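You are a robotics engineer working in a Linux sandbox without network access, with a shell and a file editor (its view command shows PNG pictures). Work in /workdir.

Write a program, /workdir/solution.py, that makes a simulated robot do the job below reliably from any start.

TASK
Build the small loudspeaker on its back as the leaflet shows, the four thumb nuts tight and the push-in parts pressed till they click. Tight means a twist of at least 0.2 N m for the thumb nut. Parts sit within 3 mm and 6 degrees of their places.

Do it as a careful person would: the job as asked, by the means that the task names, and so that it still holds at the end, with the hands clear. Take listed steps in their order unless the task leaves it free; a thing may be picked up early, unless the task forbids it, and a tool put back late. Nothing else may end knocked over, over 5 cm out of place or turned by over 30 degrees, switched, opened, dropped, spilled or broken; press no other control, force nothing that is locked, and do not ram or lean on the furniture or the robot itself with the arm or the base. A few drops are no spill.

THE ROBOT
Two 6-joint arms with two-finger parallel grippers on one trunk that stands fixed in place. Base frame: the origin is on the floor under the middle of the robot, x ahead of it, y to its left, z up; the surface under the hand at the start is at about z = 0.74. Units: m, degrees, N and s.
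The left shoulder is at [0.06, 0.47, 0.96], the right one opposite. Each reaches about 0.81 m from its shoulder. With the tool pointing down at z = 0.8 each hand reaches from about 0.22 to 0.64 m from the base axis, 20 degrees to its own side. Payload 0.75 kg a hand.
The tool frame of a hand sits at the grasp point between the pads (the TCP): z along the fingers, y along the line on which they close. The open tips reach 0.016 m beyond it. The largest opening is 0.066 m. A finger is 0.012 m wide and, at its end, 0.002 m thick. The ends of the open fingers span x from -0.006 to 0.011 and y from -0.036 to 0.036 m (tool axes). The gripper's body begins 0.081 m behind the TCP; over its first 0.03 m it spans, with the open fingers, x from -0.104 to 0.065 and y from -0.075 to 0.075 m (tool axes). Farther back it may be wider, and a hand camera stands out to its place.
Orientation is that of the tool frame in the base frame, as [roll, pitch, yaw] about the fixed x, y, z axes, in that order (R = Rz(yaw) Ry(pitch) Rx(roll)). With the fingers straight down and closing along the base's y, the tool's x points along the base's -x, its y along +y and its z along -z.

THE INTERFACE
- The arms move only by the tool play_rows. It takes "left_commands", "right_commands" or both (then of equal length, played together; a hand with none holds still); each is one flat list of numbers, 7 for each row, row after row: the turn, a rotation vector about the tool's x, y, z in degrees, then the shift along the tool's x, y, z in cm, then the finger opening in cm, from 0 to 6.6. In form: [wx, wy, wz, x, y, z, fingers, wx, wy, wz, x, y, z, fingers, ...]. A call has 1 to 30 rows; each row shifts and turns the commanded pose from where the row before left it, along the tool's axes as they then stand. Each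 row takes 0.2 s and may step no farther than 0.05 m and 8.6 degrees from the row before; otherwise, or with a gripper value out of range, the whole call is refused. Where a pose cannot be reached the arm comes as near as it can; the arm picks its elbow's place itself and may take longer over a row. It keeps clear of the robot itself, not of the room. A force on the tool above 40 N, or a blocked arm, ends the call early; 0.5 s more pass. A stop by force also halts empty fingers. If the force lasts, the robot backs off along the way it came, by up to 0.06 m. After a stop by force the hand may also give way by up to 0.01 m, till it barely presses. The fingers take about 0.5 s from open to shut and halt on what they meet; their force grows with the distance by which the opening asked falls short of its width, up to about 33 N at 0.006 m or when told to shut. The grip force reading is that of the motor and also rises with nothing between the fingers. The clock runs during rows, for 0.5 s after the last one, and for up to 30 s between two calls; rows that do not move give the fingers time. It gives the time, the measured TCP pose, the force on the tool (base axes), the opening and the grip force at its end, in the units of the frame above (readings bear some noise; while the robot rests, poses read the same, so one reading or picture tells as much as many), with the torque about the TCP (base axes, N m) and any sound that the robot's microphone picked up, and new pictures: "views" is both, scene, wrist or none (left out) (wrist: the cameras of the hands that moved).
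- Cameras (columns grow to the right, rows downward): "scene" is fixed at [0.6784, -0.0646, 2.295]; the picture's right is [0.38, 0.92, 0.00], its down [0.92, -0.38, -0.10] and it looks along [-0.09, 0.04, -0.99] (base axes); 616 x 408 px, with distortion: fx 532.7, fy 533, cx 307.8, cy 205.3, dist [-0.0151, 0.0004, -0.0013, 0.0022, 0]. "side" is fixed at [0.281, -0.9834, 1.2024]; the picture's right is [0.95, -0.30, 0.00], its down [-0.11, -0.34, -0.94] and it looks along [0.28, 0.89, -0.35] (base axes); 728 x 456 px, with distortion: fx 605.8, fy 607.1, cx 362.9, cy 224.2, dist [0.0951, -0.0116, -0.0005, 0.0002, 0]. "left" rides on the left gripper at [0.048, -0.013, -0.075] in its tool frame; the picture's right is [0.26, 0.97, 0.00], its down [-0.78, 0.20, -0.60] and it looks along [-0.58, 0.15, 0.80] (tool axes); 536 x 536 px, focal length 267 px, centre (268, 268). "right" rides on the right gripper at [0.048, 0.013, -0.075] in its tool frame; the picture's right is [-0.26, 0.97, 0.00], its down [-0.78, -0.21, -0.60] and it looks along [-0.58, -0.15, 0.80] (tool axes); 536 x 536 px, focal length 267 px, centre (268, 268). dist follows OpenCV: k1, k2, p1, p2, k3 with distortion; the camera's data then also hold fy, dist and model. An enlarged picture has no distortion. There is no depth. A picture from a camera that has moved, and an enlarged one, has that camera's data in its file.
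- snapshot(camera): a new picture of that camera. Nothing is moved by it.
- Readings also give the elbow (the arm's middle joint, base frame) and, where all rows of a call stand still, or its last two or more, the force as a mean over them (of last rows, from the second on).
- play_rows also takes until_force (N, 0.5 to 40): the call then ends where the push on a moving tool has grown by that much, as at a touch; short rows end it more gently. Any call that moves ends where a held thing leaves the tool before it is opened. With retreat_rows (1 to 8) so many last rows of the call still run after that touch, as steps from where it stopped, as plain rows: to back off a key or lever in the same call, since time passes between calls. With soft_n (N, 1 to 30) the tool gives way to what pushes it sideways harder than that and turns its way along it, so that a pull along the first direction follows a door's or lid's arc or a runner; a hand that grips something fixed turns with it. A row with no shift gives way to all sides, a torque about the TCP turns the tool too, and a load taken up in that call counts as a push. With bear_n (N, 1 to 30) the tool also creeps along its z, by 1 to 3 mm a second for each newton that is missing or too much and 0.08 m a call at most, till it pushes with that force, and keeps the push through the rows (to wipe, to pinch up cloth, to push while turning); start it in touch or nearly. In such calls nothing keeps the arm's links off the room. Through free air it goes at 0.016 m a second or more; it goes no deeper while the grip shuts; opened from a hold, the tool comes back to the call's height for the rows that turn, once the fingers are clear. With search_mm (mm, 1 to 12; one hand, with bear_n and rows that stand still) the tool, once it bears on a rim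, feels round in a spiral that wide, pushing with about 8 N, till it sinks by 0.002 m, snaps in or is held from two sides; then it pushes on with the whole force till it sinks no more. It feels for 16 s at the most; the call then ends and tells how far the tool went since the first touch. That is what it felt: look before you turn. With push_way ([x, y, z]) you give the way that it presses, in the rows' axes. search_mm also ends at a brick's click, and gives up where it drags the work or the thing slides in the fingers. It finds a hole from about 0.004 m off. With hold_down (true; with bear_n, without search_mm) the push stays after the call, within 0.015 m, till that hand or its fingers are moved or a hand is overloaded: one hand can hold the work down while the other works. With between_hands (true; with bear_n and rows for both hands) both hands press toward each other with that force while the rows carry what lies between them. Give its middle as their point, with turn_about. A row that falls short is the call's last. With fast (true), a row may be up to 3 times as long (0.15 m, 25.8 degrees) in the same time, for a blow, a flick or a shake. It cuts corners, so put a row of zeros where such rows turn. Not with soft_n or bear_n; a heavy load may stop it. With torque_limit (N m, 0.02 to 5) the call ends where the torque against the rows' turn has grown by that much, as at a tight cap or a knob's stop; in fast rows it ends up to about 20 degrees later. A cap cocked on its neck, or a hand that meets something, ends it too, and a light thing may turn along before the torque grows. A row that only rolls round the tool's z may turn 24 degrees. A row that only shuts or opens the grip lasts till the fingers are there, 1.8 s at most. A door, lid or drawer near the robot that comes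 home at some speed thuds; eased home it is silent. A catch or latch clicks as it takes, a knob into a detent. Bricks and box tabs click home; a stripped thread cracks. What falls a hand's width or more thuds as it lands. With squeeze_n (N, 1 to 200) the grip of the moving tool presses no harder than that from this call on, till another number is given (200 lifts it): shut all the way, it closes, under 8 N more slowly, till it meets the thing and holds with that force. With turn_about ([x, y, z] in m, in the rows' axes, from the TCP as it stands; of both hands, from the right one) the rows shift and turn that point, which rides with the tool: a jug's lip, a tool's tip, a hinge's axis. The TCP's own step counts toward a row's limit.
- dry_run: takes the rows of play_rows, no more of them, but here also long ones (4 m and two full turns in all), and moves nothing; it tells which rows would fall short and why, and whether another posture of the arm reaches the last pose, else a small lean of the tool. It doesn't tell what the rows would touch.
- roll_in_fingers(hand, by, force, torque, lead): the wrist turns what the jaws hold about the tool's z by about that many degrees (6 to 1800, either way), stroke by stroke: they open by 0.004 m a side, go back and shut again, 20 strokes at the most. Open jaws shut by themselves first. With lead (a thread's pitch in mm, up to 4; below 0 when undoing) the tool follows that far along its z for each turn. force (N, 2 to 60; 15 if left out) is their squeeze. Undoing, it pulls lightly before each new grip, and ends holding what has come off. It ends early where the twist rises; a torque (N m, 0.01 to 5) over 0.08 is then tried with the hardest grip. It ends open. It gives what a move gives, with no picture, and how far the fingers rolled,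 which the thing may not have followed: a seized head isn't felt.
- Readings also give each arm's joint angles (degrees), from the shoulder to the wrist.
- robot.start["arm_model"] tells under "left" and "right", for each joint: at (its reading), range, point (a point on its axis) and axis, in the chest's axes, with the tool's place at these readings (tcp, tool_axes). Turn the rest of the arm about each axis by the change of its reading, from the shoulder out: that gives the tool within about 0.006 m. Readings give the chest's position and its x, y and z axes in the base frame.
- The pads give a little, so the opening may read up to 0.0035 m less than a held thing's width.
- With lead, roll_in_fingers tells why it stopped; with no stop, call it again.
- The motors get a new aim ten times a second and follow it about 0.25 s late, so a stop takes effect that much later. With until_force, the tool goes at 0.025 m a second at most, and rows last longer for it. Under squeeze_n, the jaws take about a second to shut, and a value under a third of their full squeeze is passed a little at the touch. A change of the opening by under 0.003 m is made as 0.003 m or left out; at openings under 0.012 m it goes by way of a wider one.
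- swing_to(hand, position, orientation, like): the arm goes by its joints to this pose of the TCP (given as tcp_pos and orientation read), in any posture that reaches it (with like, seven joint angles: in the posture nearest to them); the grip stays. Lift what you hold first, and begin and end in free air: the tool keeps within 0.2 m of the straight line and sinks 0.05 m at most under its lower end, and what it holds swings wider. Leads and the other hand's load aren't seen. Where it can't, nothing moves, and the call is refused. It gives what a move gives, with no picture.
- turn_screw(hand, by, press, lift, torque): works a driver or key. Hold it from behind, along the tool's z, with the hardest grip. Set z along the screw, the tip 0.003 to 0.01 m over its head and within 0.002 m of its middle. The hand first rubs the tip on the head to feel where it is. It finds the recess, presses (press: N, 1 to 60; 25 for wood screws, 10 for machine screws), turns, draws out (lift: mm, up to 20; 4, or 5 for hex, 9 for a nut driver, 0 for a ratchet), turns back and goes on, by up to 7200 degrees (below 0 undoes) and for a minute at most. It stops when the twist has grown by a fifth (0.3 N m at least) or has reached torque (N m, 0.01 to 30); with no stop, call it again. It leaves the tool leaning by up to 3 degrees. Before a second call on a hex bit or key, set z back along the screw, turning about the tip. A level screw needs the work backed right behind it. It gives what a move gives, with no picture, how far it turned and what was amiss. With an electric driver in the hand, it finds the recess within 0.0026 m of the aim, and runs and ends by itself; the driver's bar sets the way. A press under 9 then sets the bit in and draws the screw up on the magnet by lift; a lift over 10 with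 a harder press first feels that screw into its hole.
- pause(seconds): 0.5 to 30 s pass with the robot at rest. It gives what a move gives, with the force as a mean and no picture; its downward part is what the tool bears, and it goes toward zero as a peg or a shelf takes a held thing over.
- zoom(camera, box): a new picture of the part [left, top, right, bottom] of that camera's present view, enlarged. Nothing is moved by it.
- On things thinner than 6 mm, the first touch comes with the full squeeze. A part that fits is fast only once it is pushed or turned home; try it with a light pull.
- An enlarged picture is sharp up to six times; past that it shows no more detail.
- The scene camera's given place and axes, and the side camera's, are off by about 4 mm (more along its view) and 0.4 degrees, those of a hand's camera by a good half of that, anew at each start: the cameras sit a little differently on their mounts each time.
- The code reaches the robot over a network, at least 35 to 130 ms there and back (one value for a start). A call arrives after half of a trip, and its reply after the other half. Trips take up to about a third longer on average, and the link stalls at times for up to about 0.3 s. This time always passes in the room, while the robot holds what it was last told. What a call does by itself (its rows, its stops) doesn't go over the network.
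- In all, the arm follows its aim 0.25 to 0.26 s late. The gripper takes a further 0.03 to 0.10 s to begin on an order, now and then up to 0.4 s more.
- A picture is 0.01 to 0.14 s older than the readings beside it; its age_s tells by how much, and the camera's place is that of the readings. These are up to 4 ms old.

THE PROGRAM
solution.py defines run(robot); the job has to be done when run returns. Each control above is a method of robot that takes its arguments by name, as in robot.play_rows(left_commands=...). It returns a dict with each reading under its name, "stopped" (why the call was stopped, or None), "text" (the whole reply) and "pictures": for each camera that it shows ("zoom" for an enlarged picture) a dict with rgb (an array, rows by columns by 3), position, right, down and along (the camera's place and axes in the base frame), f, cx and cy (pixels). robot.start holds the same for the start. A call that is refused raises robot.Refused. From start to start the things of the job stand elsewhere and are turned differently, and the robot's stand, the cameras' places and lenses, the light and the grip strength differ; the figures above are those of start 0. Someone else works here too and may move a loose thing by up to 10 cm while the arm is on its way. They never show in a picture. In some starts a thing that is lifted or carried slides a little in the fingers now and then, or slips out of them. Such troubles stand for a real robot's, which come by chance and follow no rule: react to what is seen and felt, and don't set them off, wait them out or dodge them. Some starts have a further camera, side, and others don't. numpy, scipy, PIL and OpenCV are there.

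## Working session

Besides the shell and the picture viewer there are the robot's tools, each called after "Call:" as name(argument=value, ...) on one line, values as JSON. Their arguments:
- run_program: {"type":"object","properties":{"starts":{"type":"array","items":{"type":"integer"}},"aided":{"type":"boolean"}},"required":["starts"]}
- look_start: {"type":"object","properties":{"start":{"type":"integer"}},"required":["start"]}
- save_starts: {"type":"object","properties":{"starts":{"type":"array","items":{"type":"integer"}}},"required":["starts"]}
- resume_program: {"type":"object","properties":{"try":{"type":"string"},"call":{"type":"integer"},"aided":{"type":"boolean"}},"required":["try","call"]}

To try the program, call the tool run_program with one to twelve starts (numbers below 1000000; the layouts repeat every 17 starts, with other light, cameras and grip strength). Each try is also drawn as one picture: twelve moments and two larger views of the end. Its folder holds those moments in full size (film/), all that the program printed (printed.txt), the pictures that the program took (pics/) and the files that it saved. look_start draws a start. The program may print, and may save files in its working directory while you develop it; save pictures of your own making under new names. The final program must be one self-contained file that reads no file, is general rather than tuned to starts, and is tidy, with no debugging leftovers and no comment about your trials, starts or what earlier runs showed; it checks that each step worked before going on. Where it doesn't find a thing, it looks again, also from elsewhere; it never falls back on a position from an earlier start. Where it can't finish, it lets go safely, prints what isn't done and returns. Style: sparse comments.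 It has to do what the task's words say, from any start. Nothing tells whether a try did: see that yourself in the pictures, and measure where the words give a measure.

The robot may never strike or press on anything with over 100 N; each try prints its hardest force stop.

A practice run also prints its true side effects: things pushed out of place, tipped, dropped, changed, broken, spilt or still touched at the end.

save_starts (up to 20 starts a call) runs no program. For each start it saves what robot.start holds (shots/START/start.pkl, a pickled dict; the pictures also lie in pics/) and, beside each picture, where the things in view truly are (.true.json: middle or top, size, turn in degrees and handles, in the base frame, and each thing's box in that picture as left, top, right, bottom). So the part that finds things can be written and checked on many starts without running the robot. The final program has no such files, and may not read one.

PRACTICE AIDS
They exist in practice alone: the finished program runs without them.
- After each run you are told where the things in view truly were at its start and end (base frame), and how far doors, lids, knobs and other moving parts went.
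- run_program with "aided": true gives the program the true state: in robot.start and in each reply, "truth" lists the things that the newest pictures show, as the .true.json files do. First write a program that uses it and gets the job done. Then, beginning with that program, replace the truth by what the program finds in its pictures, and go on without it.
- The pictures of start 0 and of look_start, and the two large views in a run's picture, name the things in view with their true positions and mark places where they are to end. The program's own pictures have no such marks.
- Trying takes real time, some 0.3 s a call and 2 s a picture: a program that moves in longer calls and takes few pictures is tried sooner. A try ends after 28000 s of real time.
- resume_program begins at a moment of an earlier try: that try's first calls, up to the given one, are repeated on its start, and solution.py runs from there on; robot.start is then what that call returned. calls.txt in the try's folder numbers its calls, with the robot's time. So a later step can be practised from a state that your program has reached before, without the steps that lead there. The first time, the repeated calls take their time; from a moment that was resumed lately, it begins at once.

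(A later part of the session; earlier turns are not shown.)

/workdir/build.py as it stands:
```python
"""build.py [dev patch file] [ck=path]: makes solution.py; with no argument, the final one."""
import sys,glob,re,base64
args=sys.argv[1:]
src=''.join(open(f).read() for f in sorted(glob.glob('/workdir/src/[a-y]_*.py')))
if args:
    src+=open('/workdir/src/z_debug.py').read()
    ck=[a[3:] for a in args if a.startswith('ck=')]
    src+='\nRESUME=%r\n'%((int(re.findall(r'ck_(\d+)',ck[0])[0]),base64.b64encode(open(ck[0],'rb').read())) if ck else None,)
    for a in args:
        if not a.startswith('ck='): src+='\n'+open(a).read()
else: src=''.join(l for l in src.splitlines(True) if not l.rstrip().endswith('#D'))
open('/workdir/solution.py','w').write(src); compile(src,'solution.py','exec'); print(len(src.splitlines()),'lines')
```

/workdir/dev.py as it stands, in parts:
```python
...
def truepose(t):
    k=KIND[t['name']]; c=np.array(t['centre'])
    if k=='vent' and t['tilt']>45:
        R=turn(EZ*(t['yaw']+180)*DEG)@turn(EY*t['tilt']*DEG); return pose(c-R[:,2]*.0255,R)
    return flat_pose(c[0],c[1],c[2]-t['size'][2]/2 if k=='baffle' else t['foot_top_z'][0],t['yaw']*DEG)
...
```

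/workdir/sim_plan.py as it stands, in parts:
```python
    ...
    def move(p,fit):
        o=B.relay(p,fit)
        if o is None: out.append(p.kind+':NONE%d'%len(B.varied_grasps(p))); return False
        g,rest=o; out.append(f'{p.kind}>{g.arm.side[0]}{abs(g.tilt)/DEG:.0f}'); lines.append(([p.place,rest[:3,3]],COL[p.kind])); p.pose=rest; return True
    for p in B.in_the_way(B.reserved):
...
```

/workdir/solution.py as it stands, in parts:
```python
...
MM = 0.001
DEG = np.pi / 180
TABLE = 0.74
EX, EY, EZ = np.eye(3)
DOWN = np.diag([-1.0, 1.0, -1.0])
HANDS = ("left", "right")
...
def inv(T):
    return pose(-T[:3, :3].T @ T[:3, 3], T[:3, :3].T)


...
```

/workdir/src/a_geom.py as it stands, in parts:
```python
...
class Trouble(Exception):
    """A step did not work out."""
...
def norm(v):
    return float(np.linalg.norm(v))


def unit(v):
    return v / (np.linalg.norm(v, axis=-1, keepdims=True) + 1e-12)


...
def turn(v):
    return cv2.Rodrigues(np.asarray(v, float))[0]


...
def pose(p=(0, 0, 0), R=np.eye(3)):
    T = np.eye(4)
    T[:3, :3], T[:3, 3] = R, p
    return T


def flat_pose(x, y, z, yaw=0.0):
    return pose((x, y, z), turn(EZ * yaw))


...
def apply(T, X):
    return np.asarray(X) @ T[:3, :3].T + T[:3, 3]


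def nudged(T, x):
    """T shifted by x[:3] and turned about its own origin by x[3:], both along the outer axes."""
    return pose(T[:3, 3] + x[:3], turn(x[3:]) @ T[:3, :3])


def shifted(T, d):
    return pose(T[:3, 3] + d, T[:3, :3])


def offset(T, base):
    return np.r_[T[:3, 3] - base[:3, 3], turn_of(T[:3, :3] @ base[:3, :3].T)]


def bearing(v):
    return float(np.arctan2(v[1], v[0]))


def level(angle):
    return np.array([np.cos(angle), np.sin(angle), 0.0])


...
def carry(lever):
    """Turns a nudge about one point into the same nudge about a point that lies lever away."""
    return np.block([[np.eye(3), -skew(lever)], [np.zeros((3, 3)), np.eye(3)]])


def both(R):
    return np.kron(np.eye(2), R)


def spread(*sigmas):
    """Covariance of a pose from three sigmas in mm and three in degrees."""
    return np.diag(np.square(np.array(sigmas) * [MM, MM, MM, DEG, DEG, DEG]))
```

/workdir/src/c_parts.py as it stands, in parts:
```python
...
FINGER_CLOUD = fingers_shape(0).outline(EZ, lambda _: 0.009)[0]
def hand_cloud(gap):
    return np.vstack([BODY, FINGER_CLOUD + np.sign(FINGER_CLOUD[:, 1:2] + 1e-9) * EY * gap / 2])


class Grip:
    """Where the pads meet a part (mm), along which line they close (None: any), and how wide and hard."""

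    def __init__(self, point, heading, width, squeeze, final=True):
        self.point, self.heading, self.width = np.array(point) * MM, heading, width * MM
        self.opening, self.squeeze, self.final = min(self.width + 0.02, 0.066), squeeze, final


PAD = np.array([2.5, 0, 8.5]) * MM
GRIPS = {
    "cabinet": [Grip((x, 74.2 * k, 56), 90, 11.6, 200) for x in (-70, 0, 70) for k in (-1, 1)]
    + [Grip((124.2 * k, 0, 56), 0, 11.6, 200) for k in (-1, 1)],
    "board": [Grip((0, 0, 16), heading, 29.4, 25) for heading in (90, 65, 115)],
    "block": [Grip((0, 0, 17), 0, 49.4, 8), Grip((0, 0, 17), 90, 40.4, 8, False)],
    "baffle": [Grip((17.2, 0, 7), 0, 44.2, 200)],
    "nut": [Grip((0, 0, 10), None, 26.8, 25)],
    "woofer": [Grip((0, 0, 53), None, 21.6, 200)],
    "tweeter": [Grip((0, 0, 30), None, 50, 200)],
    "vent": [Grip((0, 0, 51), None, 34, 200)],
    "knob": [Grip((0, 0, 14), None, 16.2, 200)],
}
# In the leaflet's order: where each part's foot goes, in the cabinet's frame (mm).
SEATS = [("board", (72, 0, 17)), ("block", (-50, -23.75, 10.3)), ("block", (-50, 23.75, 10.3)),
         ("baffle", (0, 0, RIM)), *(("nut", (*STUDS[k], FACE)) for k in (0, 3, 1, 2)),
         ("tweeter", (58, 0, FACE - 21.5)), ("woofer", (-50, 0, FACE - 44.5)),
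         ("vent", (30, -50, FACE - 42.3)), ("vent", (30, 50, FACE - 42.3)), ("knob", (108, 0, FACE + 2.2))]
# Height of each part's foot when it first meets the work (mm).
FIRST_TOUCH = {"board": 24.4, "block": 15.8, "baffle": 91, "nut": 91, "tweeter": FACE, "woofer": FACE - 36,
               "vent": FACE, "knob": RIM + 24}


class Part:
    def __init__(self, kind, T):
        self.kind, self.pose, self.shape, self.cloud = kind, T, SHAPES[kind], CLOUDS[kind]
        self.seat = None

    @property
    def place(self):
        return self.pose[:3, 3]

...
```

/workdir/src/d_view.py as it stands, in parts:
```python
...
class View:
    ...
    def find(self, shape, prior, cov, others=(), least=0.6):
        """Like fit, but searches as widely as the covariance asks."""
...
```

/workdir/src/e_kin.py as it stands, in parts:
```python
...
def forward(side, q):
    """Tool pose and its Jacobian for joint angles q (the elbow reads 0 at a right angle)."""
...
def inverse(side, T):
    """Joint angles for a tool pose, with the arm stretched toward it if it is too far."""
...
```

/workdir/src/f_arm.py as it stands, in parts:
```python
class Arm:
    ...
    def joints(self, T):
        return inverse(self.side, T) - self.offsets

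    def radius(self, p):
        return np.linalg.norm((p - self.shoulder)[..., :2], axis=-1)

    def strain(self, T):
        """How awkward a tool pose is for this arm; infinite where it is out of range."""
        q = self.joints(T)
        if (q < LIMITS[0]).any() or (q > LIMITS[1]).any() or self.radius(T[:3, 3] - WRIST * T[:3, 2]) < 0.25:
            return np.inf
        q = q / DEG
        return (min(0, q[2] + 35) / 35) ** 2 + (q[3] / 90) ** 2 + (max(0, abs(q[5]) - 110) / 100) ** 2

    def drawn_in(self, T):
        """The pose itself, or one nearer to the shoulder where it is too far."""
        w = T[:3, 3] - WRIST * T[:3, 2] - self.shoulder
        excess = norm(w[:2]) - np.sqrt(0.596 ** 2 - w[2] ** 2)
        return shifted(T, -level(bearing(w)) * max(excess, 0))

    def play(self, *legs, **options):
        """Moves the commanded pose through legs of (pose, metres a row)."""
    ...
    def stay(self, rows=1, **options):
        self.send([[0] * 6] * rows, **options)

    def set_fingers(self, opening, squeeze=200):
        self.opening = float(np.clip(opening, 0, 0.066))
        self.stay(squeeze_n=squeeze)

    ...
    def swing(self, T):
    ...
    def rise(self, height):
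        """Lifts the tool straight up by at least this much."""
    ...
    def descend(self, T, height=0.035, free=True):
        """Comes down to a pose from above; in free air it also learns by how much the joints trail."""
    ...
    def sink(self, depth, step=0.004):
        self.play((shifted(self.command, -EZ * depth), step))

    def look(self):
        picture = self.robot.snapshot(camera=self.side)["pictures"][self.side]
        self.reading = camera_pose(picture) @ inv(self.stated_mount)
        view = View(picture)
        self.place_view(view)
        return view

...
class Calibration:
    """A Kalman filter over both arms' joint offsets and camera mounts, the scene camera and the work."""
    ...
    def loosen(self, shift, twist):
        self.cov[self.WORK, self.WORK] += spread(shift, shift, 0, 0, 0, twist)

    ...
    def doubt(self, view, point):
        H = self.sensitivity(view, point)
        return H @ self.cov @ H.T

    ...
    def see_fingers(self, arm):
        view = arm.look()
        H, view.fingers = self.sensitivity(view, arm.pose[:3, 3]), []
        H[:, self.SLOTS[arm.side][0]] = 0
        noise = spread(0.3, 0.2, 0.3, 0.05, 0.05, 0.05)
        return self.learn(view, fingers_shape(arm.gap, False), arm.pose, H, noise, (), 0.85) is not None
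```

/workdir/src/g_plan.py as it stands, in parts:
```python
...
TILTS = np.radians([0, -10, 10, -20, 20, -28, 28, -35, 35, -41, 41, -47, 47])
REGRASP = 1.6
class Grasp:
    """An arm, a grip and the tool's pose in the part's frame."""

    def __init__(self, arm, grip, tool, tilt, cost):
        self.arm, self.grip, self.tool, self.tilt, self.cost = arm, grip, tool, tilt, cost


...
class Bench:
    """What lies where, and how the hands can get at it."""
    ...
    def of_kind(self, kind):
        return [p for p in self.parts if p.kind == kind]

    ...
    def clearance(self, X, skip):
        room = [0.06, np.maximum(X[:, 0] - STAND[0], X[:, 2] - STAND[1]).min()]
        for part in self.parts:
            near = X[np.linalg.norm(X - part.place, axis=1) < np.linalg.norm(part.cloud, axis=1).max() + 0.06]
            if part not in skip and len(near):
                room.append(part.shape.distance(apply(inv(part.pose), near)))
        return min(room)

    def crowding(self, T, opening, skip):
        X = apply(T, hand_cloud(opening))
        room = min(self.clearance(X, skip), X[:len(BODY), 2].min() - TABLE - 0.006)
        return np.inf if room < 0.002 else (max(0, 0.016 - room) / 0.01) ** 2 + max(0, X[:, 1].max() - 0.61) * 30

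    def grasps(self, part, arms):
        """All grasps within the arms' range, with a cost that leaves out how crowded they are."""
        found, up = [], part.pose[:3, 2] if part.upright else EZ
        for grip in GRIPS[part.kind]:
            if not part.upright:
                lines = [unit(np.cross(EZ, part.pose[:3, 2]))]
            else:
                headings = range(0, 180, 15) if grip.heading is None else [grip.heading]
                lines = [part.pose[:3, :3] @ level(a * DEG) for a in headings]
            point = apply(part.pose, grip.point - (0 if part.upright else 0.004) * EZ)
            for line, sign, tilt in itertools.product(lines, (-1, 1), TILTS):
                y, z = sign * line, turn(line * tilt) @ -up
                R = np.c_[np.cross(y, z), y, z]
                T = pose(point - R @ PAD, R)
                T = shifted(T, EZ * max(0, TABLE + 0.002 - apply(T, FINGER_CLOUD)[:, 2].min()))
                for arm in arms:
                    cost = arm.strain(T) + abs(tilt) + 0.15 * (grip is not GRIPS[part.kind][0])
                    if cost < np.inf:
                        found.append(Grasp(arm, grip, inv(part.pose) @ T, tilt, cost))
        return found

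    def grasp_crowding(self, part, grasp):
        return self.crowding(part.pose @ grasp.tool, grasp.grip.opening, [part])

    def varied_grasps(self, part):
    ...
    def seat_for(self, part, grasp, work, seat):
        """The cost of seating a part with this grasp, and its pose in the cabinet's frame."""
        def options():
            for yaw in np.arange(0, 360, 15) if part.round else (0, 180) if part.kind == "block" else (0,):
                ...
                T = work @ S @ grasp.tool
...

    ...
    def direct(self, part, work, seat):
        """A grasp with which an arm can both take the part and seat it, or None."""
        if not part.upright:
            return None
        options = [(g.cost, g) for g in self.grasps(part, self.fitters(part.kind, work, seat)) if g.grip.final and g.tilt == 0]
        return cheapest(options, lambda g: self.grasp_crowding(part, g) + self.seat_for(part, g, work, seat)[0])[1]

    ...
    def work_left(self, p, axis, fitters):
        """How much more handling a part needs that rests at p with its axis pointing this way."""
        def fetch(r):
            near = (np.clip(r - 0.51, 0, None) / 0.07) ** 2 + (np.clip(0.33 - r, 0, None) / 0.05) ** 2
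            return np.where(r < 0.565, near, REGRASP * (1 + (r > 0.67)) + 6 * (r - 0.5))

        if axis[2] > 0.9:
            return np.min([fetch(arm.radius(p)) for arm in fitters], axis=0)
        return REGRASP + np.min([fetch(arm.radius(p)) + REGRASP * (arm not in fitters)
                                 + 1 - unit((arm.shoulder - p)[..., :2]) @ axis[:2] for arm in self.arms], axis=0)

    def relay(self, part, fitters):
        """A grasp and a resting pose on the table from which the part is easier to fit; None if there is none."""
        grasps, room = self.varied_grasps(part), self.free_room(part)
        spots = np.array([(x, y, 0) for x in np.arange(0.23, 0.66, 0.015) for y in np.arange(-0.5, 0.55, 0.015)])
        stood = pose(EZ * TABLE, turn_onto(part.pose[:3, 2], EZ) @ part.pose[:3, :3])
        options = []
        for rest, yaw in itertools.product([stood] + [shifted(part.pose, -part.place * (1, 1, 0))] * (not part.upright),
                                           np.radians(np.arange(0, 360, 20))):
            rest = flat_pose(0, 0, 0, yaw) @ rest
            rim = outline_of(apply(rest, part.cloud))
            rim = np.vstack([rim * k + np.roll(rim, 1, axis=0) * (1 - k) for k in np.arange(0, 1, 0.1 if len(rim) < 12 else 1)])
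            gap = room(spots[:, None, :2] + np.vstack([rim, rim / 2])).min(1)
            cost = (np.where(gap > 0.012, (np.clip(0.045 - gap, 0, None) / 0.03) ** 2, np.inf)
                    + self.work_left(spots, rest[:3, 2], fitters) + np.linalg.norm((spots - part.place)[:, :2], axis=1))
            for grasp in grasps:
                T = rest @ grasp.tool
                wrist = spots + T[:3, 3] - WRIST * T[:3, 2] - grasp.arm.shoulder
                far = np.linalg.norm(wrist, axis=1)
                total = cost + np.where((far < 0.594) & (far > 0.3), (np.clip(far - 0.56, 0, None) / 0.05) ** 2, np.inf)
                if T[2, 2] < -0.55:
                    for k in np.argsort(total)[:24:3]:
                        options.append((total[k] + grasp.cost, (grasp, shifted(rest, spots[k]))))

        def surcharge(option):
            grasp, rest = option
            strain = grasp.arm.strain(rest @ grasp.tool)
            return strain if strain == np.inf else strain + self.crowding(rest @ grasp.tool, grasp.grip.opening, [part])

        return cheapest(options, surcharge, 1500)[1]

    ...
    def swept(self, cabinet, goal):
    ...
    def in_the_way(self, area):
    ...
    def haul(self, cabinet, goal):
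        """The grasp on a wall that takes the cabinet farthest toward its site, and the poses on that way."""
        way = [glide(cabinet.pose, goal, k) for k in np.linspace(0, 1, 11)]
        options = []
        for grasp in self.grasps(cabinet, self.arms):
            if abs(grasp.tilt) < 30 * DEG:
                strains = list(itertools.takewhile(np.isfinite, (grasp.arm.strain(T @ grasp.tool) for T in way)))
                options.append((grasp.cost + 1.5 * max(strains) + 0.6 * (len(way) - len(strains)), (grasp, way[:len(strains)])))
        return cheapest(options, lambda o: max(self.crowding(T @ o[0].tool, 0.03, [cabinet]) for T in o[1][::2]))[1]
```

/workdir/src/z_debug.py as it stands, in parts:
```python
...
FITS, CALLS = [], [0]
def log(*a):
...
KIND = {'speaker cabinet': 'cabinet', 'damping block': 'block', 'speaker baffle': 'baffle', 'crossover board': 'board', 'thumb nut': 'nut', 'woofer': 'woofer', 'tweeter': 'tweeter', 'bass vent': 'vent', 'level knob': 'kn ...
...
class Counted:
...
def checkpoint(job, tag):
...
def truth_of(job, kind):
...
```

```bash
cd /workdir && python3 - <<'EOF'
s=open('/workdir/src/c_parts.py').read()
i=s.index('class Grip:'); j=s.index("# In the leaflet's order")
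s=s[:i]+'''class Grip:
    """Where the pads meet a part (mm) and the heading along which they close (None: any; AXIAL: along z).

    A grip with a penalty serves only to move the part nearer, not to fit it.
    """

    def __init__(self, point, heading, width, squeeze=200, penalty=0.0, spare=20, lean=50, skew=0):
        self.point, self.heading, self.width = np.array(point) * MM, heading, width * MM
        self.opening, self.squeeze, self.penalty = min(width + spare, 66) * MM, squeeze, penalty
        self.lean, self.skews = lean * DEG, {0, -skew * DEG, skew * DEG}


AXIAL = "axial"
PAD = np.array([2.5, 0, 8.5]) * MM
GRIPS = {
    "cabinet": [*(Grip((x, 74.2 * k, 56), 90, 11.6, spare=26, lean=30) for x in (-70, 0, 70) for k in (-1, 1)),
                *(Grip((124.2 * k, 0, 56), 0, 11.6, spare=26, lean=30) for k in (-1, 1))],
    "board": [*(Grip((0, 0, 16), heading, 29.4, 25) for heading in (90, 70, 110)), Grip((0, 0, 24), None, 32, 25, 0.7)],
    "block": [Grip((0, 0, 17), 0, 49.4, 8), Grip((0, 0, 15), 90, 40.4, 8, 0.1, spare=26, skew=18)],
    "baffle": [Grip((17.2, 0, 7), 0, 44.2, spare=16, lean=36),
               *(Grip((3.3, 33.3 * k, 7), 32 * k, 35.8, 200, 1, spare=12, lean=21) for k in (-1, 1)),
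               *(Grip((-50, 62.5 * k, 7), 90, 35, 200, 2) for k in (-1, 1)),
               *(Grip((30, 71.7 * k, 7), 90, 16.5, 200, 2.2, spare=12, lean=29) for k in (-1, 1)),
               Grip((103.4, 0, 7), 0, 53.3, 200, 2.4, lean=36), Grip((-112.5, 0, 7), 0, 35, 200, 2.6)],
    "nut": [Grip((0, 0, 10), None, 26.8, 25)],
    "woofer": [Grip((0, 0, 53), None, 21.6)],
    "tweeter": [Grip((0, 0, 30), None, 50)],
    "vent": [Grip((0, 0, 51), None, 34)],
    "knob": [Grip((0, 0, 14), None, 16.2)],
}
GRIPS_LYING = {
    "vent": [Grip((0, 0, 47), None, 34), Grip((0, 0, 27), None, 26.2, 25, 1.5, skew=22),
             Grip((0, 0, 25.7), AXIAL, 51.4, 25, 2)],
    "knob": [Grip((0, 0, 10), None, 16.2, skew=22), Grip((0, 0, 9.5), AXIAL, 19, 25, 1, skew=18)],
}
'''+s[j:]
open('/workdir/src/c_parts.py','w').write(s)
s=open('/workdir/src/g_plan.py').read()
i=s.index('        found, up = [], part'); j=s.index("    def grasp_crowding")
s=s[:i]+'''        found, up = [], part.pose[:3, 2] if part.upright else EZ
        across = unit(np.cross(EZ, part.pose[:3, 2]))
        for grip in GRIPS[part.kind] if part.upright else GRIPS_LYING.get(part.kind, ()):
            if part.upright:
                headings = range(0, 180, 15) if grip.heading is None else [grip.heading]
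                lines = [part.pose[:3, :3] @ level(a * DEG) for a in headings]
            else:
                lines = [np.cross(across, EZ) if grip.heading == AXIAL else across]
            point = apply(part.pose, grip.point)
            for line, sign, tilt in itertools.product(lines, (-1, 1), TILTS[np.abs(TILTS) <= grip.lean]):
                y, z = sign * line, turn(line * tilt) @ -up
                R = np.c_[np.cross(y, z), y, z]
                T = pose(point - R @ PAD, R)
                T = shifted(T, EZ * max(0, TABLE + 0.002 - apply(T, FINGER_CLOUD)[:, 2].min()))
                for arm, twist in itertools.product(arms, grip.skews):
                    taking = inv(part.pose) @ pose(point, turn(EZ * twist)) @ shifted(T, -point)
                    cost = arm.strain(part.pose @ taking) + abs(tilt) + grip.penalty + 3 * abs(twist)
                    if cost < np.inf:
                        found.append(Grasp(arm, grip, taking, inv(part.pose) @ T, tilt, cost))
        return found

'''+s[j:]
s=s.replace('''    """An arm, a grip and the tool's pose in the part's frame."""

    def __init__(self, arm, grip, tool, tilt, cost):
        self.arm, self.grip, self.tool, self.tilt, self.cost = arm, grip, tool, tilt, cost''','''    """An arm, a grip, and the tool's pose in the part's frame before and after the fingers shut."""

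    def __init__(self, arm, grip, taking, tool, tilt, cost):
        self.arm, self.grip, self.taking, self.tool, self.tilt, self.cost = arm, grip, taking, tool, tilt, cost''')
s=s.replace("self.crowding(part.pose @ grasp.tool, grasp.grip.opening, [part])","self.crowding(part.pose @ grasp.taking, grasp.grip.opening, [part])")
s=s.replace("if g.grip.final and g.tilt == 0]","if g.grip.penalty == g.tilt == 0]")
s=s.replace('''        return REGRASP + np.min([fetch(arm.radius(p)) + REGRASP * (arm not in fitters)
                                 + 1 - unit((arm.shoulder - p)[..., :2]) @ axis[:2] for arm in self.arms], axis=0)''','''        return REGRASP + np.min([fetch(arm.radius(p + 0.17 * axis)) + 0.5 * REGRASP * (arm not in fitters)
                                 + (unit((arm.shoulder - p)[..., :2]) @ axis[:2]) ** 2 for arm in self.arms], axis=0)''')
s=s.replace('''            cost = (np.where(gap > 0.012, (np.clip(0.045 - gap, 0, None) / 0.03) ** 2, np.inf)
                    + self.work_left(spots, rest[:3, 2], fitters) + np.linalg.norm((spots - part.place)[:, :2], axis=1))''','''            left = self.work_left(spots, rest[:3, 2], fitters)
            cost = (np.where(gap > 0.012, (np.clip(0.045 - gap, 0, None) / 0.03) ** 2, np.inf) + left
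                    + 5 * (left > max(now - 1, 0.8)) + np.linalg.norm((spots - part.place)[:, :2], axis=1))''')
s=s.replace("        options = []\n        for rest, yaw","        options, now = [], self.work_left(part.place, part.pose[:3, 2], fitters)\n        for rest, yaw")
s=s.replace('''            if abs(grasp.tilt) < 30 * DEG:
                strains = list(itertools.takewhile(np.isfinite, (grasp.arm.strain(T @ grasp.tool) for T in way)))
                options.append(''','''            strains = list(itertools.takewhile(np.isfinite, (grasp.arm.strain(T @ grasp.tool) for T in way)))
            if len(strains) > 1:
                options.append(''')
open('/workdir/src/g_plan.py','w').write(s)
s=open('/workdir/sim_plan.py').read()
s=s.replace("{abs(g.tilt)/DEG:.0f}')","{abs(g.tilt)/DEG:.0f}'+(f'({g.grip.penalty})' if g.grip.penalty else ''))")
open('/workdir/sim_plan.py','w').write(s)
EOF
python3 sim_plan.py
```

```text
0 [0.3  0.06] -90 turn 95 nut>r0 nut>r0 tweeter>l0 haul:r11 board>l35(0.7) BOl BLl block>l20(0.1) BLl baffle>r20(1) BAr nut>r35 NUl NUr nut>r41 NUl NUr TWl WOl vent>l35 VEl vent>l28 vent>l35 VEl KNr 11 s
1 [ 0.35 -0.02] 120 turn -66 woofer>r28 knob>l0 haul:r11 board>l35 BOl block>l41(0.1) block>r28 BLr block>r41 BLr baffle>r20(2.2) BAr NUr NUr NUr nut>r0 nut>r0 nut>r0 nut>r0 nut>r0 nut:LOOP TWl WOr vent>l35 VEl vent>l35 VEl KNl 14 s
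2 [0.3  0.06] -90 turn -1 nut>l0 nut>r20 haul:l11 board>l41 BOl BLl BLl baffle>r20 BAr NUl NUr nut>r41 NUl NUr TWl WOl vent>l35 VEl vent>l0 vent>l35 VEl knob>l35 KNl 8 s
3 [0.3  0.06] -90 turn 87 nut>r0 nut>r0 haul:l11 BOl BLl BLl BAr nut>r41 NUl NUr nut>l41 NUl NUr TWl WOl vent>l20(2) vent>l47 VEl vent>l47(1.5) vent>l35 VEl KNr 9 s
4 [0.3  0.06] -90 turn -3 board>l0 vent>l0 vent>l35 knob>r10 haul:r11 BOl BLl BLl BAr nut>r41 NUl NUr nut>r41 NUl NUr tweeter>l41 TWl WOl VEl vent>l35 VEl KNr 9 s
5 [0.3  0.03] -90 turn -87 nut>l0 nut>r0 vent>r35 haul:l11 BOl BLl BLl baffle>r10 BAr NUl NUr nut>r35 NUl NUr TWl WOl VEr vent>l35(1.5) VEl KNr 7 s
6 [0.3  0.04] -90 turn -88 board>l0 haul:l11 BOl BLl BLl baffle>r35 BAr nut>r41 NUl NUr nut>r41 NUl NUr TWl WOl vent>l35 VEl vent>l35 VEl KNr 7 s
7 [0.3  0.03] -90 turn 101 nut>r0 vent>l0 haul:r11 board>l35 BOl BLl BLl BAr nut>r41 NUl NUr nut>r35 NUl NUr TWl WOl vent>l35 VEl vent>l20 vent>l35 VEl knob>r28 KNr 9 s
8 [0.3  0.06] -90 turn -92 block>l0 nut>r0 haul:l11 BOl BLl BLl BAr nut>r35 NUl NUr nut>r41 NUl nut missing TWl WOl vent>l35 VEl vent>l35 VEl knob>r28 KNr 9 s
9 [0.3  0.03] 90 turn 5 block>l10(0.1) haul:r11 BOl BLl BLl baffle>r20 BAr NUr nut>r35 NUl NUr nut>r41 NUl TWl woofer>l35 WOl vent>l0(2) vent>l0 vent>l0 vent>l0 vent>l0 vent:LOOP vent>l0 vent>l0 vent>l0 vent>l0 vent>l0 vent:LOOP knob>r41 KNl 14 s
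10 [0.3  0.03] 90 turn -5 nut>l0 knob>l0 haul:l11 BOl BLl block>l28 BLl BAr NUr NUl NUr nut missing tweeter>l41 TWl WOl vent>l0 vent>l35 VEl vent>l35 VEl KNl 7 s
11 [0.3  0.06] -90 turn -39 haul:l11 board>l41 BOl BLl block>l28 BLl baffle>r28 BAr nut>r41 NUl NUr nut>r35 NUl nut>r35 NUr tweeter>l20 TWl WOl vent>l35 VEl vent>l0 vent>l35 VEl KNr 9 s
12 [0.3  0.06] -90 turn 42 haul:r11 BOl BLl BLl BAr nut>r41 NUl NUr nut>r35 NUl nut>r28 NUr TWl woofer>l10 WOl vent>l35 VEl vent>l41 VEl knob>r41 KNr 8 s
13 [0.33 0.06] -105 turn -11 haul:l11 board>r41(0.7) BOr BLl BLl baffle>r10 BAr nut>l41 NUl NUr nut>r10 nut>r10 nut>r10 nut>r10 nut>r10 nut:LOOP NUr tweeter>l10 TWl woofer>l20 WOl vent>l35 VEl vent>l35 VEl KNl 11 s
14 [0.3  0.06] -90 turn -2 nut>r0 knob>r10 haul:r11 BOl BLl BLl BAr nut>r41 NUl NUr nut>r35 NUl NUr tweeter>l20 TWl WOl vent>l35 VEl vent>l28(2) vent>l35 VEl KNr 8 s
15 [0.3  0.06] -90 turn -79 woofer>l0 tweeter>l20 haul:l11 BOl block>l0(0.1) BLl block>l20 BLl baffle>r20(2) BAr nut>r41 NUl NUr nut>r41 NUl NUr TWl WOl vent>l0 vent>l35 VEl vent>l28(2) vent>l35 VEl KNr 9 s
16 [0.3  0.06] -90 turn -89 nut>r0 nut>l0 woofer>l0 tweeter>l0 haul:l11 board>l28 BOl block>l10 BLl block>l28(0.1) BLl BAr NUl NUr nut>r41 NUl NUr TWl WOl vent>l0 vent>l35 VEl vent>l0 vent>l35 VEl KNr 10 s
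```

View /tmp/m.png

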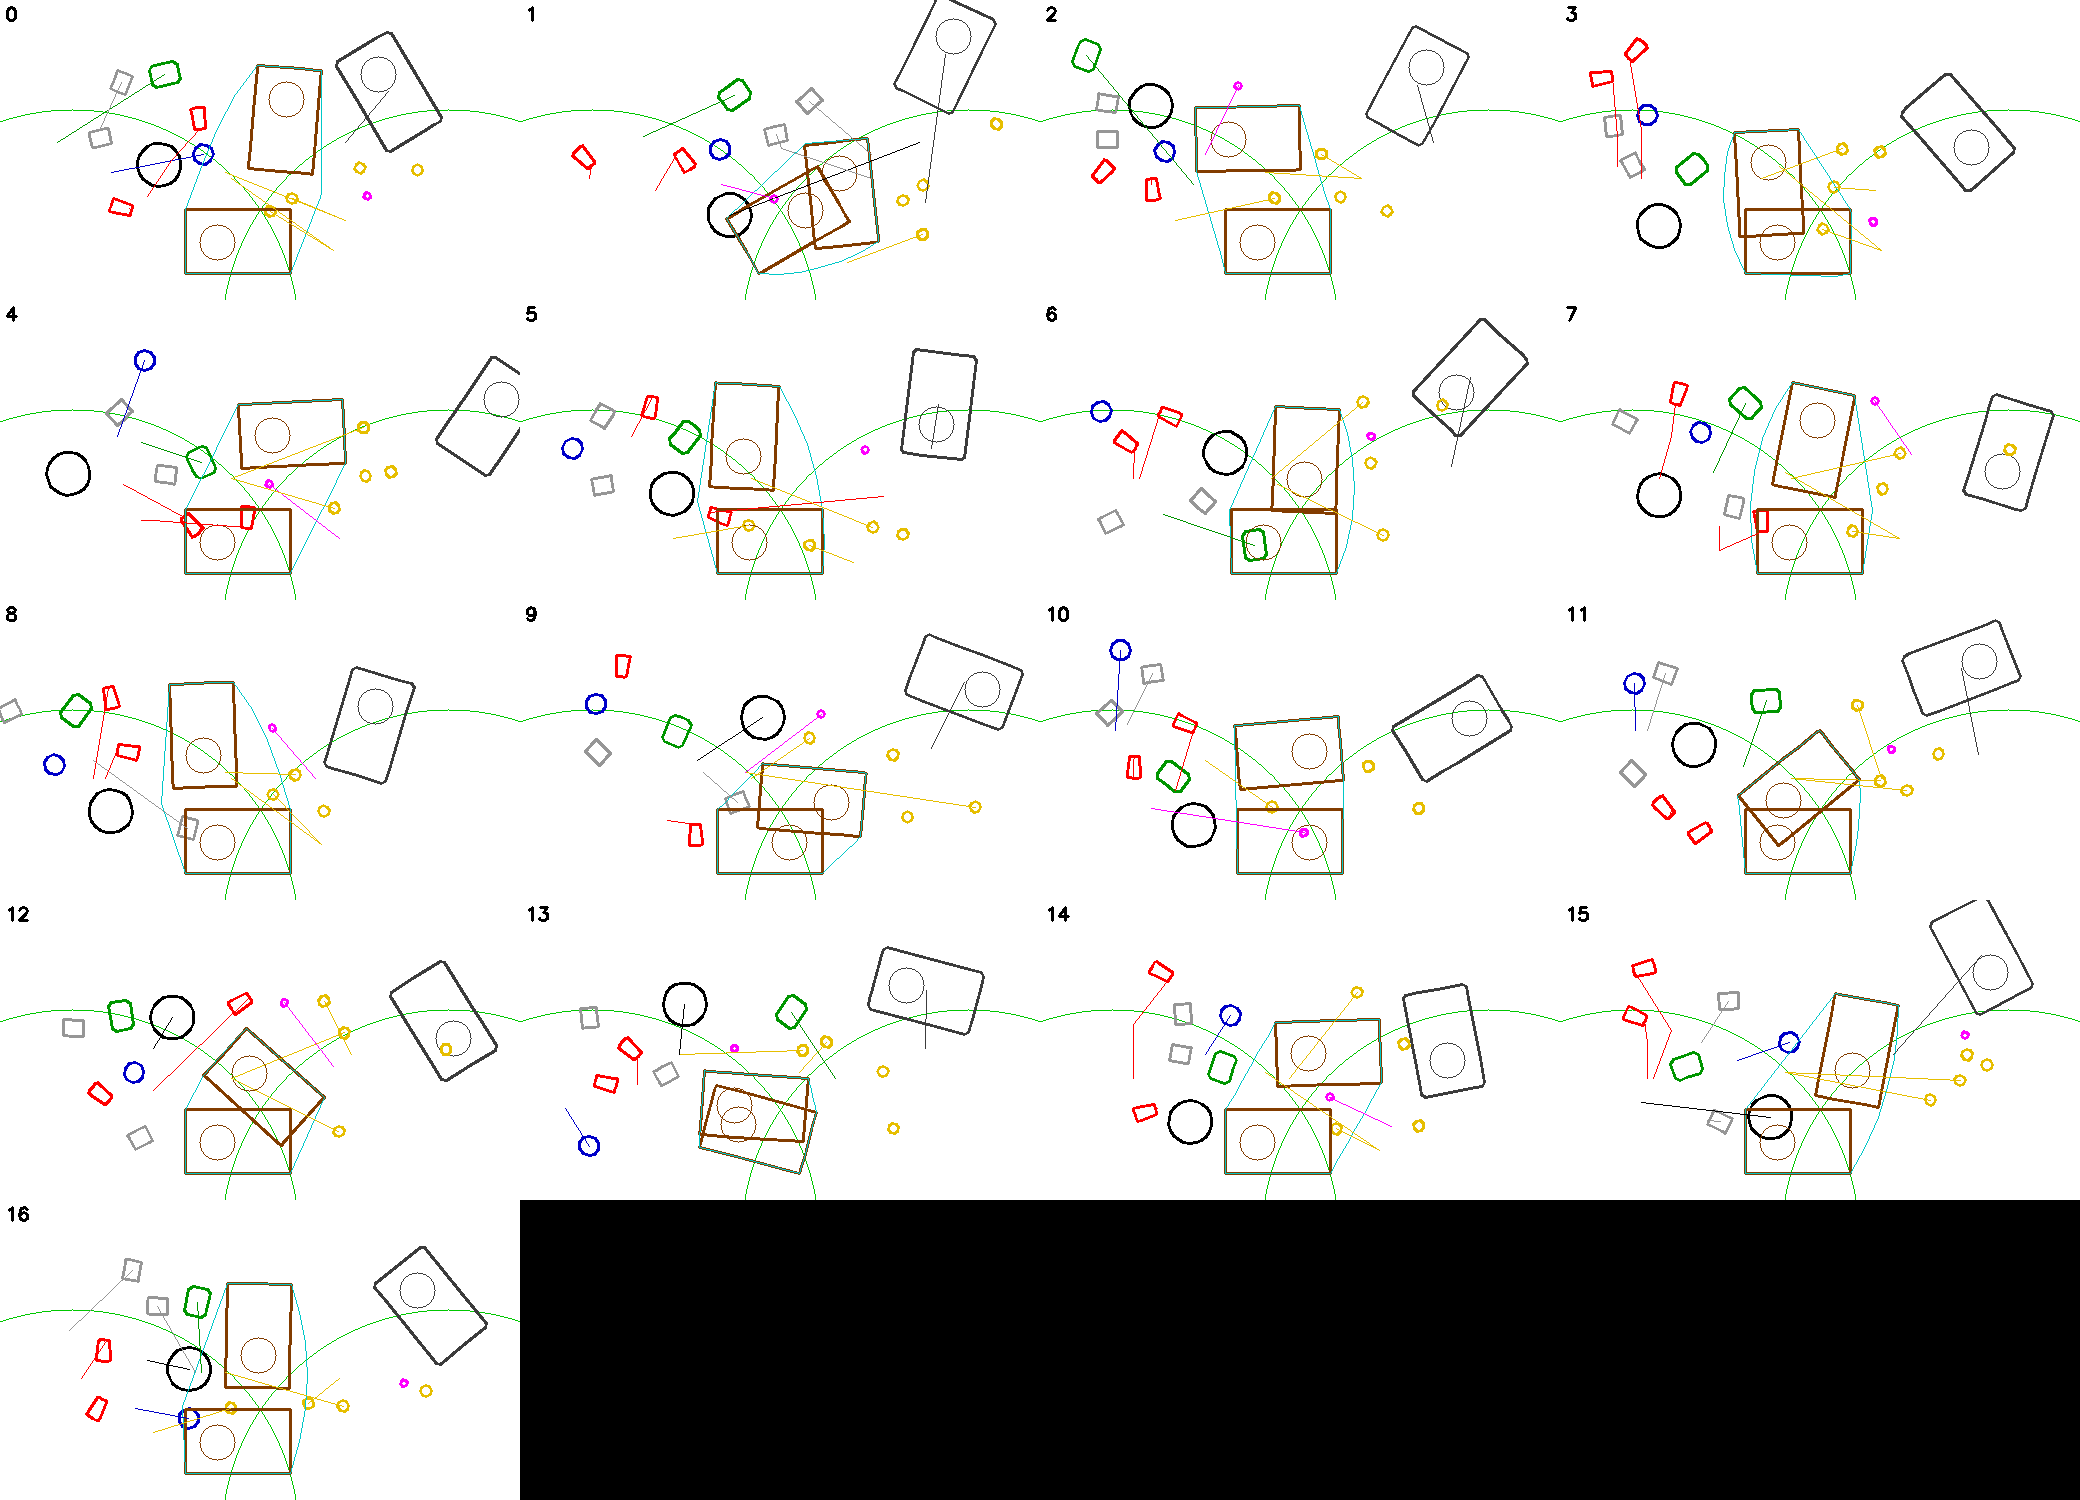

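```bash
cd /workdir && cat > src/j_job.py <<'EOF'


# ---------------------------------------------------------------- the job

class Job:
    def __init__(self, robot):
        self.robot = robot
        self.arms = [Arm(robot, side) for side in HANDS]
        self.bench, self.calibration = Bench(self.arms), Calibration(self.arms)
        self.cabinet = self.anchor = None

    # ------------------------------------------------------------ moving about

    def park(self, arm):
        if not arm.parked:
            inward = -np.sign(arm.shoulder[1])
            T = pose(arm.shoulder + (0, 0.29 * inward, 0.03), turn(EZ * inward * 90 * DEG) @ DOWN)
            self.travel(arm, T, 0)
            arm.parked = True

    def travel(self, arm, T, above=0.06):
        """Takes the tool over everything in between to a place above T."""
        other = self.arms[arm is self.arms[0]]
        if T[0, 3] > STAND[0]:
            self.park(other)
        cloud = hand_cloud(arm.gap if arm.load else arm.opening)
        if arm.load:
            cloud = np.vstack([cloud, apply(arm.hold, arm.load.cloud)])
        here = arm.pose
        for height in np.arange(0.76, 1.06, 0.012):
            start = arm.drawn_in(shifted(here, EZ * max(0, height - here[2, 3])))
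            end = arm.drawn_in(shifted(T, EZ * max(above, height - T[2, 3])))
            qa, qb = inverse(arm.side, start), inverse(arm.side, end)
            steps = int(np.abs((qb - qa) * (1, 1, 1, 0.5, 0.5, 0.5)).max() / (3 * DEG)) + 2
            way = (apply(forward(arm.side, q)[0], cloud) for q in np.linspace(qa, qb, steps))
            if all(X[:, 2].min() > TABLE + 0.03 and self.bench.clearance(np.vstack([X, X - 0.016 * EZ]), [arm.load]) > 0.012
                   for X in way):
                break
        arm.rise(start[2, 3] - here[2, 3] - 0.008)
        arm.swing(end)

    # ------------------------------------------------------------ looking

    def see_work(self, view):
        """Finds the cabinet, or the baffle once that covers it."""
        lift = flat_pose(0, 0, 0 if self.anchor is self.cabinet else RIM * MM)
        others = self.bench.others(view, self.anchor)
        for shift, twist in ((0, 0), (6, 2)):
            self.calibration.loosen(shift, twist)
            T = self.calibration.see_work(view, self.anchor.shape, others)
            if T is not None:
                self.set_work(T @ inv(lift))
                return True
        return False

    def set_work(self, T):
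        self.cabinet.pose = T
        for part in self.bench.parts:
            if part.seat is not None:
                part.pose = T @ part.seat

    def see_part(self, view, part, shift, twist):
        loose = spread(shift, shift, 6, 5, 5, twist) if part.kind == "baffle" else spread(shift, shift, 0.7, 0.5, 0.5, twist)
        cov = loose + self.calibration.doubt(view, part.place) + spread(1, 1, 1, 0.3, 0.3, 0)
        fit = view.find(part.shape, part.pose, cov, self.bench.others(view, part))
        if fit.quality > 0.5:
            part.pose = fit.pose
        return fit.quality > 0.5

    def see_load(self, view, slack=1.0):
        """Finds where the held part sits in the fingers."""
        arm, part = view.arm, view.arm.load
        part.pose = arm.pose @ arm.hold
        A = carry(part.place - apply(arm.pose, PAD)) @ both(arm.pose[:3, :3])
        cov = A @ spread(2 * slack, 0.6, 2 * slack, 2, 4 * slack, 1.5) @ A.T
        fit = view.find(part.shape, part.pose, cov, (), 0.5)
        if fit.quality > 0.45:
            part.pose, arm.hold = fit.pose, inv(arm.pose) @ fit.pose
            log("hold", part.kind, arm.hold[:3, 3] * 1000, arm.hold[:3, 2])  #D
        return fit.quality > 0.45

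    def calibrate(self, arm):
        """Looks at the cabinet from a few sides, which tells the errors of the arm's joints."""
        toward = bearing(self.cabinet.place - arm.shoulder)
        reach = min(0.5, arm.radius(self.cabinet.place) - 0.06)
        seen = 0
        for back, aside, spin, tilt in ((0.04, 0, 0, 0), (0, 0.13, -60, 12), (0, -0.13, 60, 12), (0.1, 0, 20, -12)):
            p = arm.shoulder + level(toward) * (reach - back) + level(toward + 90 * DEG) * aside
            R = turn(EZ * (toward + spin * DEG)) @ turn(EY * tilt * DEG) @ DOWN
            self.travel(arm, pose((p[0], p[1], TABLE + 0.21), R), 0)
            seen += self.see_work(arm.look())
            if seen == 1:
                self.calibration.see_fingers(arm)
        if seen < 2:
            raise Trouble(f"the {arm.side} hand's camera does not find the cabinet")

    # ------------------------------------------------------------ handling

    def take(self, part, grasp):
        arm, grip = grasp.arm, grasp.grip
        arm.set_fingers(grip.opening)
        aimed = part.pose @ grasp.taking
        height = max(0.04, apply(part.pose, part.cloud)[:, 2].max() - aimed[2, 3] + 0.035)
        self.travel(arm, aimed, height + 0.025)
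        arm.descend(arm.drawn_in(shifted(aimed, EZ * height)), 0.025)
        view = arm.look()
        if not (self.see_work(view) if part is self.cabinet else self.see_part(view, part, 6, 5)):
            raise Trouble(f"the {part.kind} is not where it was")
        T = part.pose @ grasp.taking
        for _ in range(3):
            miss = arm.descend(T)
            if norm(miss[:2]) < 0.002 and abs(miss[2]) < 0.002:
                break
        if part.kind == "tweeter" or part.kind == "knob": arm.look()  #D
        arm.set_fingers(0, grip.squeeze)
        log("GRIP", part.kind, "gap", arm.gap * 1000, "width", grip.width * 1000)  #D
        if not -0.008 < arm.gap - grip.width < 0.004:
            raise Trouble(f"the fingers did not close on the {part.kind}")
        slip = inv(T) @ arm.pose
        arm.load, arm.hold = part, inv(grasp.tool @ pose(slip[:3, 3] * (1, 0, 1), slip[:3, :3]))

    def lift(self, arm):
        arm.rise(0.03)
        if not self.see_load(arm.look()):
            log("LOAD NOT SEEN")  #D

    def let_go(self, arm, opening):
        part, arm.load = arm.load, None
        part.pose = arm.pose @ arm.hold
        arm.set_fingers(opening)
        arm.rise(max(0.02, apply(part.pose, part.cloud)[:, 2].max() - arm.pose[2, 3] + 0.025))

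    def put_down(self, grasp, rest):
        arm, part = grasp.arm, grasp.arm.load
        T = rest @ inv(arm.hold)
        self.travel(arm, T)
        arm.descend(shifted(T, EZ * 0.012))
        arm.sink(0.015 + max(0, arm.pose[2, 3] - T[2, 3] - 0.012))
        self.let_go(arm, grasp.grip.opening)
        part.pose = pose((*part.place[:2], rest[2, 3]), rest[:3, :3])

    def relay(self, part, fitters):
        plan = self.bench.relay(part, fitters)
        if plan is None:
            raise Trouble(f"no hand can get at the {part.kind}")
        grasp, rest = plan
        log("RELAY", part.kind, grasp.arm.side, "tilt", grasp.tilt / DEG, "pen", grasp.grip.penalty, part.place, rest[:3, 3], rest[:3, 2])  #D
        self.take(part, grasp)
        self.lift(grasp.arm)
        self.put_down(grasp, rest)
        grasp.arm.look(); truth_of(self, part.kind)  #D

    def move_cabinet(self):
        cabinet, bench = self.cabinet, self.bench
        site = bench.site(cabinet)
        log("SITE", site[:3, 3], bearing(site[:3, 0]) / DEG)  #D
        bench.reserved = bench.swept(cabinet, site)
        for part in bench.in_the_way(bench.reserved):
            seats = [np.array(seat) * MM for kind, seat in SEATS if kind == part.kind]
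            self.relay(part, {arm for seat in seats for arm in bench.fitters(part.kind, site, seat)})
        bench.reserved = None
        for _ in range(5):
            miss = offset(site, cabinet.pose)
            log("CABINET miss", miss[:3] * 1000, miss[5] / DEG)  #D
            if norm(miss[:2]) < 0.008 and abs(miss[5]) < 4 * DEG:
                break
            rough = abs(miss[5]) > 20 * DEG or norm(miss[:2]) > 0.1
            grasp, way = bench.haul(cabinet, shifted(site, EX * 0.02 * rough))
            arm = grasp.arm
            log("HAUL", arm.side, grasp.grip.point, grasp.tilt / DEG, len(way))  #D
            self.take(cabinet, grasp)
            first = arm.command @ inv(arm.aim(way[0] @ grasp.tool))
            arm.play(*((first @ arm.aim(T @ grasp.tool), 0.012) for T in way[1:]))
            arm.play((nudged(arm.command, offset(way[-1] @ grasp.tool, arm.pose) * (1, 1, 0, 0, 0, 1)), 0.008))
            self.let_go(arm, grasp.grip.opening)
            cabinet.pose = self.calibration.work = flat_pose(*cabinet.place[:2], TABLE, bearing(cabinet.pose[:3, 0]))
            self.calibration.loosen(12, 6)
            self.view_work(arm)
            truth_of(self, "cabinet")  #D

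    def view_work(self, arm):
        toward = bearing(self.cabinet.place - arm.shoulder)
        p = self.cabinet.place - level(toward) * 0.05 + EZ * 0.21
        self.travel(arm, pose(p, turn(EZ * toward) @ DOWN), 0)
        if not self.see_work(arm.look()):
            raise Trouble("the cabinet is not where it was")

    # ------------------------------------------------------------ fitting

    def align(self, arm, S):
        """Holds the load just above its seat, lined up by the hand's camera."""
        part = arm.load
        hover = shifted(S, EZ * ((FIRST_TOUCH[part.kind] + 4) * MM - S[2, 3]))
        self.travel(arm, self.cabinet.pose @ hover @ inv(arm.hold))
        for k in range(6):
            view = arm.look()
            self.see_load(view, 0.5)
            self.see_work(view)
            T = self.cabinet.pose @ hover @ inv(arm.hold)
            miss = offset(arm.pose @ arm.hold, self.cabinet.pose @ hover)
            log("ALIGN", part.kind, k, miss[:3] * 1000, miss[3:] / DEG)  #D
            truth_of(self, part.kind)  #D
            if k and norm(miss[:2]) < 0.0006 and abs(miss[2]) < 0.003:
                break
            arm.descend(T)

    def height_of_load(self, arm, S):
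        return (inv(self.cabinet.pose @ S) @ arm.pose @ arm.hold)[2, 3]

    def fit_in(self, arm, S, grip):
        part = arm.load
        self.align(arm, S)
        arm.sink(self.height_of_load(arm, S) + 0.003)
        log("SUNK", part.kind, self.height_of_load(arm, S) * 1000)  #D
        self.finish(arm, S, grip)
        part.seat = S
        self.set_work(self.cabinet.pose)

    def install(self, kind, seat):
        bench = self.bench
        fitters = bench.fitters(kind, self.cabinet.pose, seat)
        for _ in range(5):
            part = min(bench.loose(kind), key=lambda p: bench.work_left(p.place, p.pose[:3, 2], fitters))
            grasp = bench.direct(part, self.cabinet.pose, seat)
            if grasp is None:
                self.relay(part, fitters)
                continue
            log("INSTALL", kind, grasp.arm.side, part.place)  #D
            S = bench.seat_for(part, grasp, self.cabinet.pose, seat)[1]
            self.take(part, grasp)
            self.lift(grasp.arm)
            self.fit_in(grasp.arm, S, grasp.grip)
            if kind == "baffle":
                self.anchor, self.calibration.work = part, self.calibration.work @ S
                self.calibration.loosen(1, 0.4)
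            return
EOF
cat > x1.py <<'EOF'
def finish(self, arm, S, grip):
    part = arm.load
    arm.look(); truth_of(self, part.kind)
    if part.kind in ('board','block'):
        arm.stay(8, bear_n=10 if part.kind=='board' else 4); log('BORE', self.height_of_load(arm, S) * 1000)
    self.let_go(arm, grip.opening)
    arm.look(); truth_of(self, part.kind); truth_of(self,'cabinet')
Job.finish = finish
def run(robot):
    robot = Counted(robot)
    try:
        job = Job(robot)
        rng = np.random.default_rng(1)
        job.bench.parts = [Part(KIND[t['name']], shifted(truepose(t), rng.normal(size=3) * (.003, .003, 0))) for t in robot.truth if t['name'] in KIND]
        job.cabinet = job.anchor = job.bench.of_kind('cabinet')[0]
        job.calibration.work = job.cabinet.pose; job.calibration.loosen(8, 1.5)
        for arm in job.arms: job.calibrate(arm)
        truth_of(job, 'cabinet'); log(job.calibration.work[:3,3]*1000)
        checkpoint(job, 'calibrated')
        job.move_cabinet()
        for kind, seat in SEATS[:4]:
            checkpoint(job, kind)
            job.install(kind, np.array(seat) * MM)
        checkpoint(job, 'end')
    except Exception: traceback.print_exc(file=__import__('sys').stdout)
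    pickle.dump(FITS, open('fits.pkl', 'wb'))
    print(' ' * 1500)
EOF
python3 build.py x1.py
```

```text
1268 lines
```

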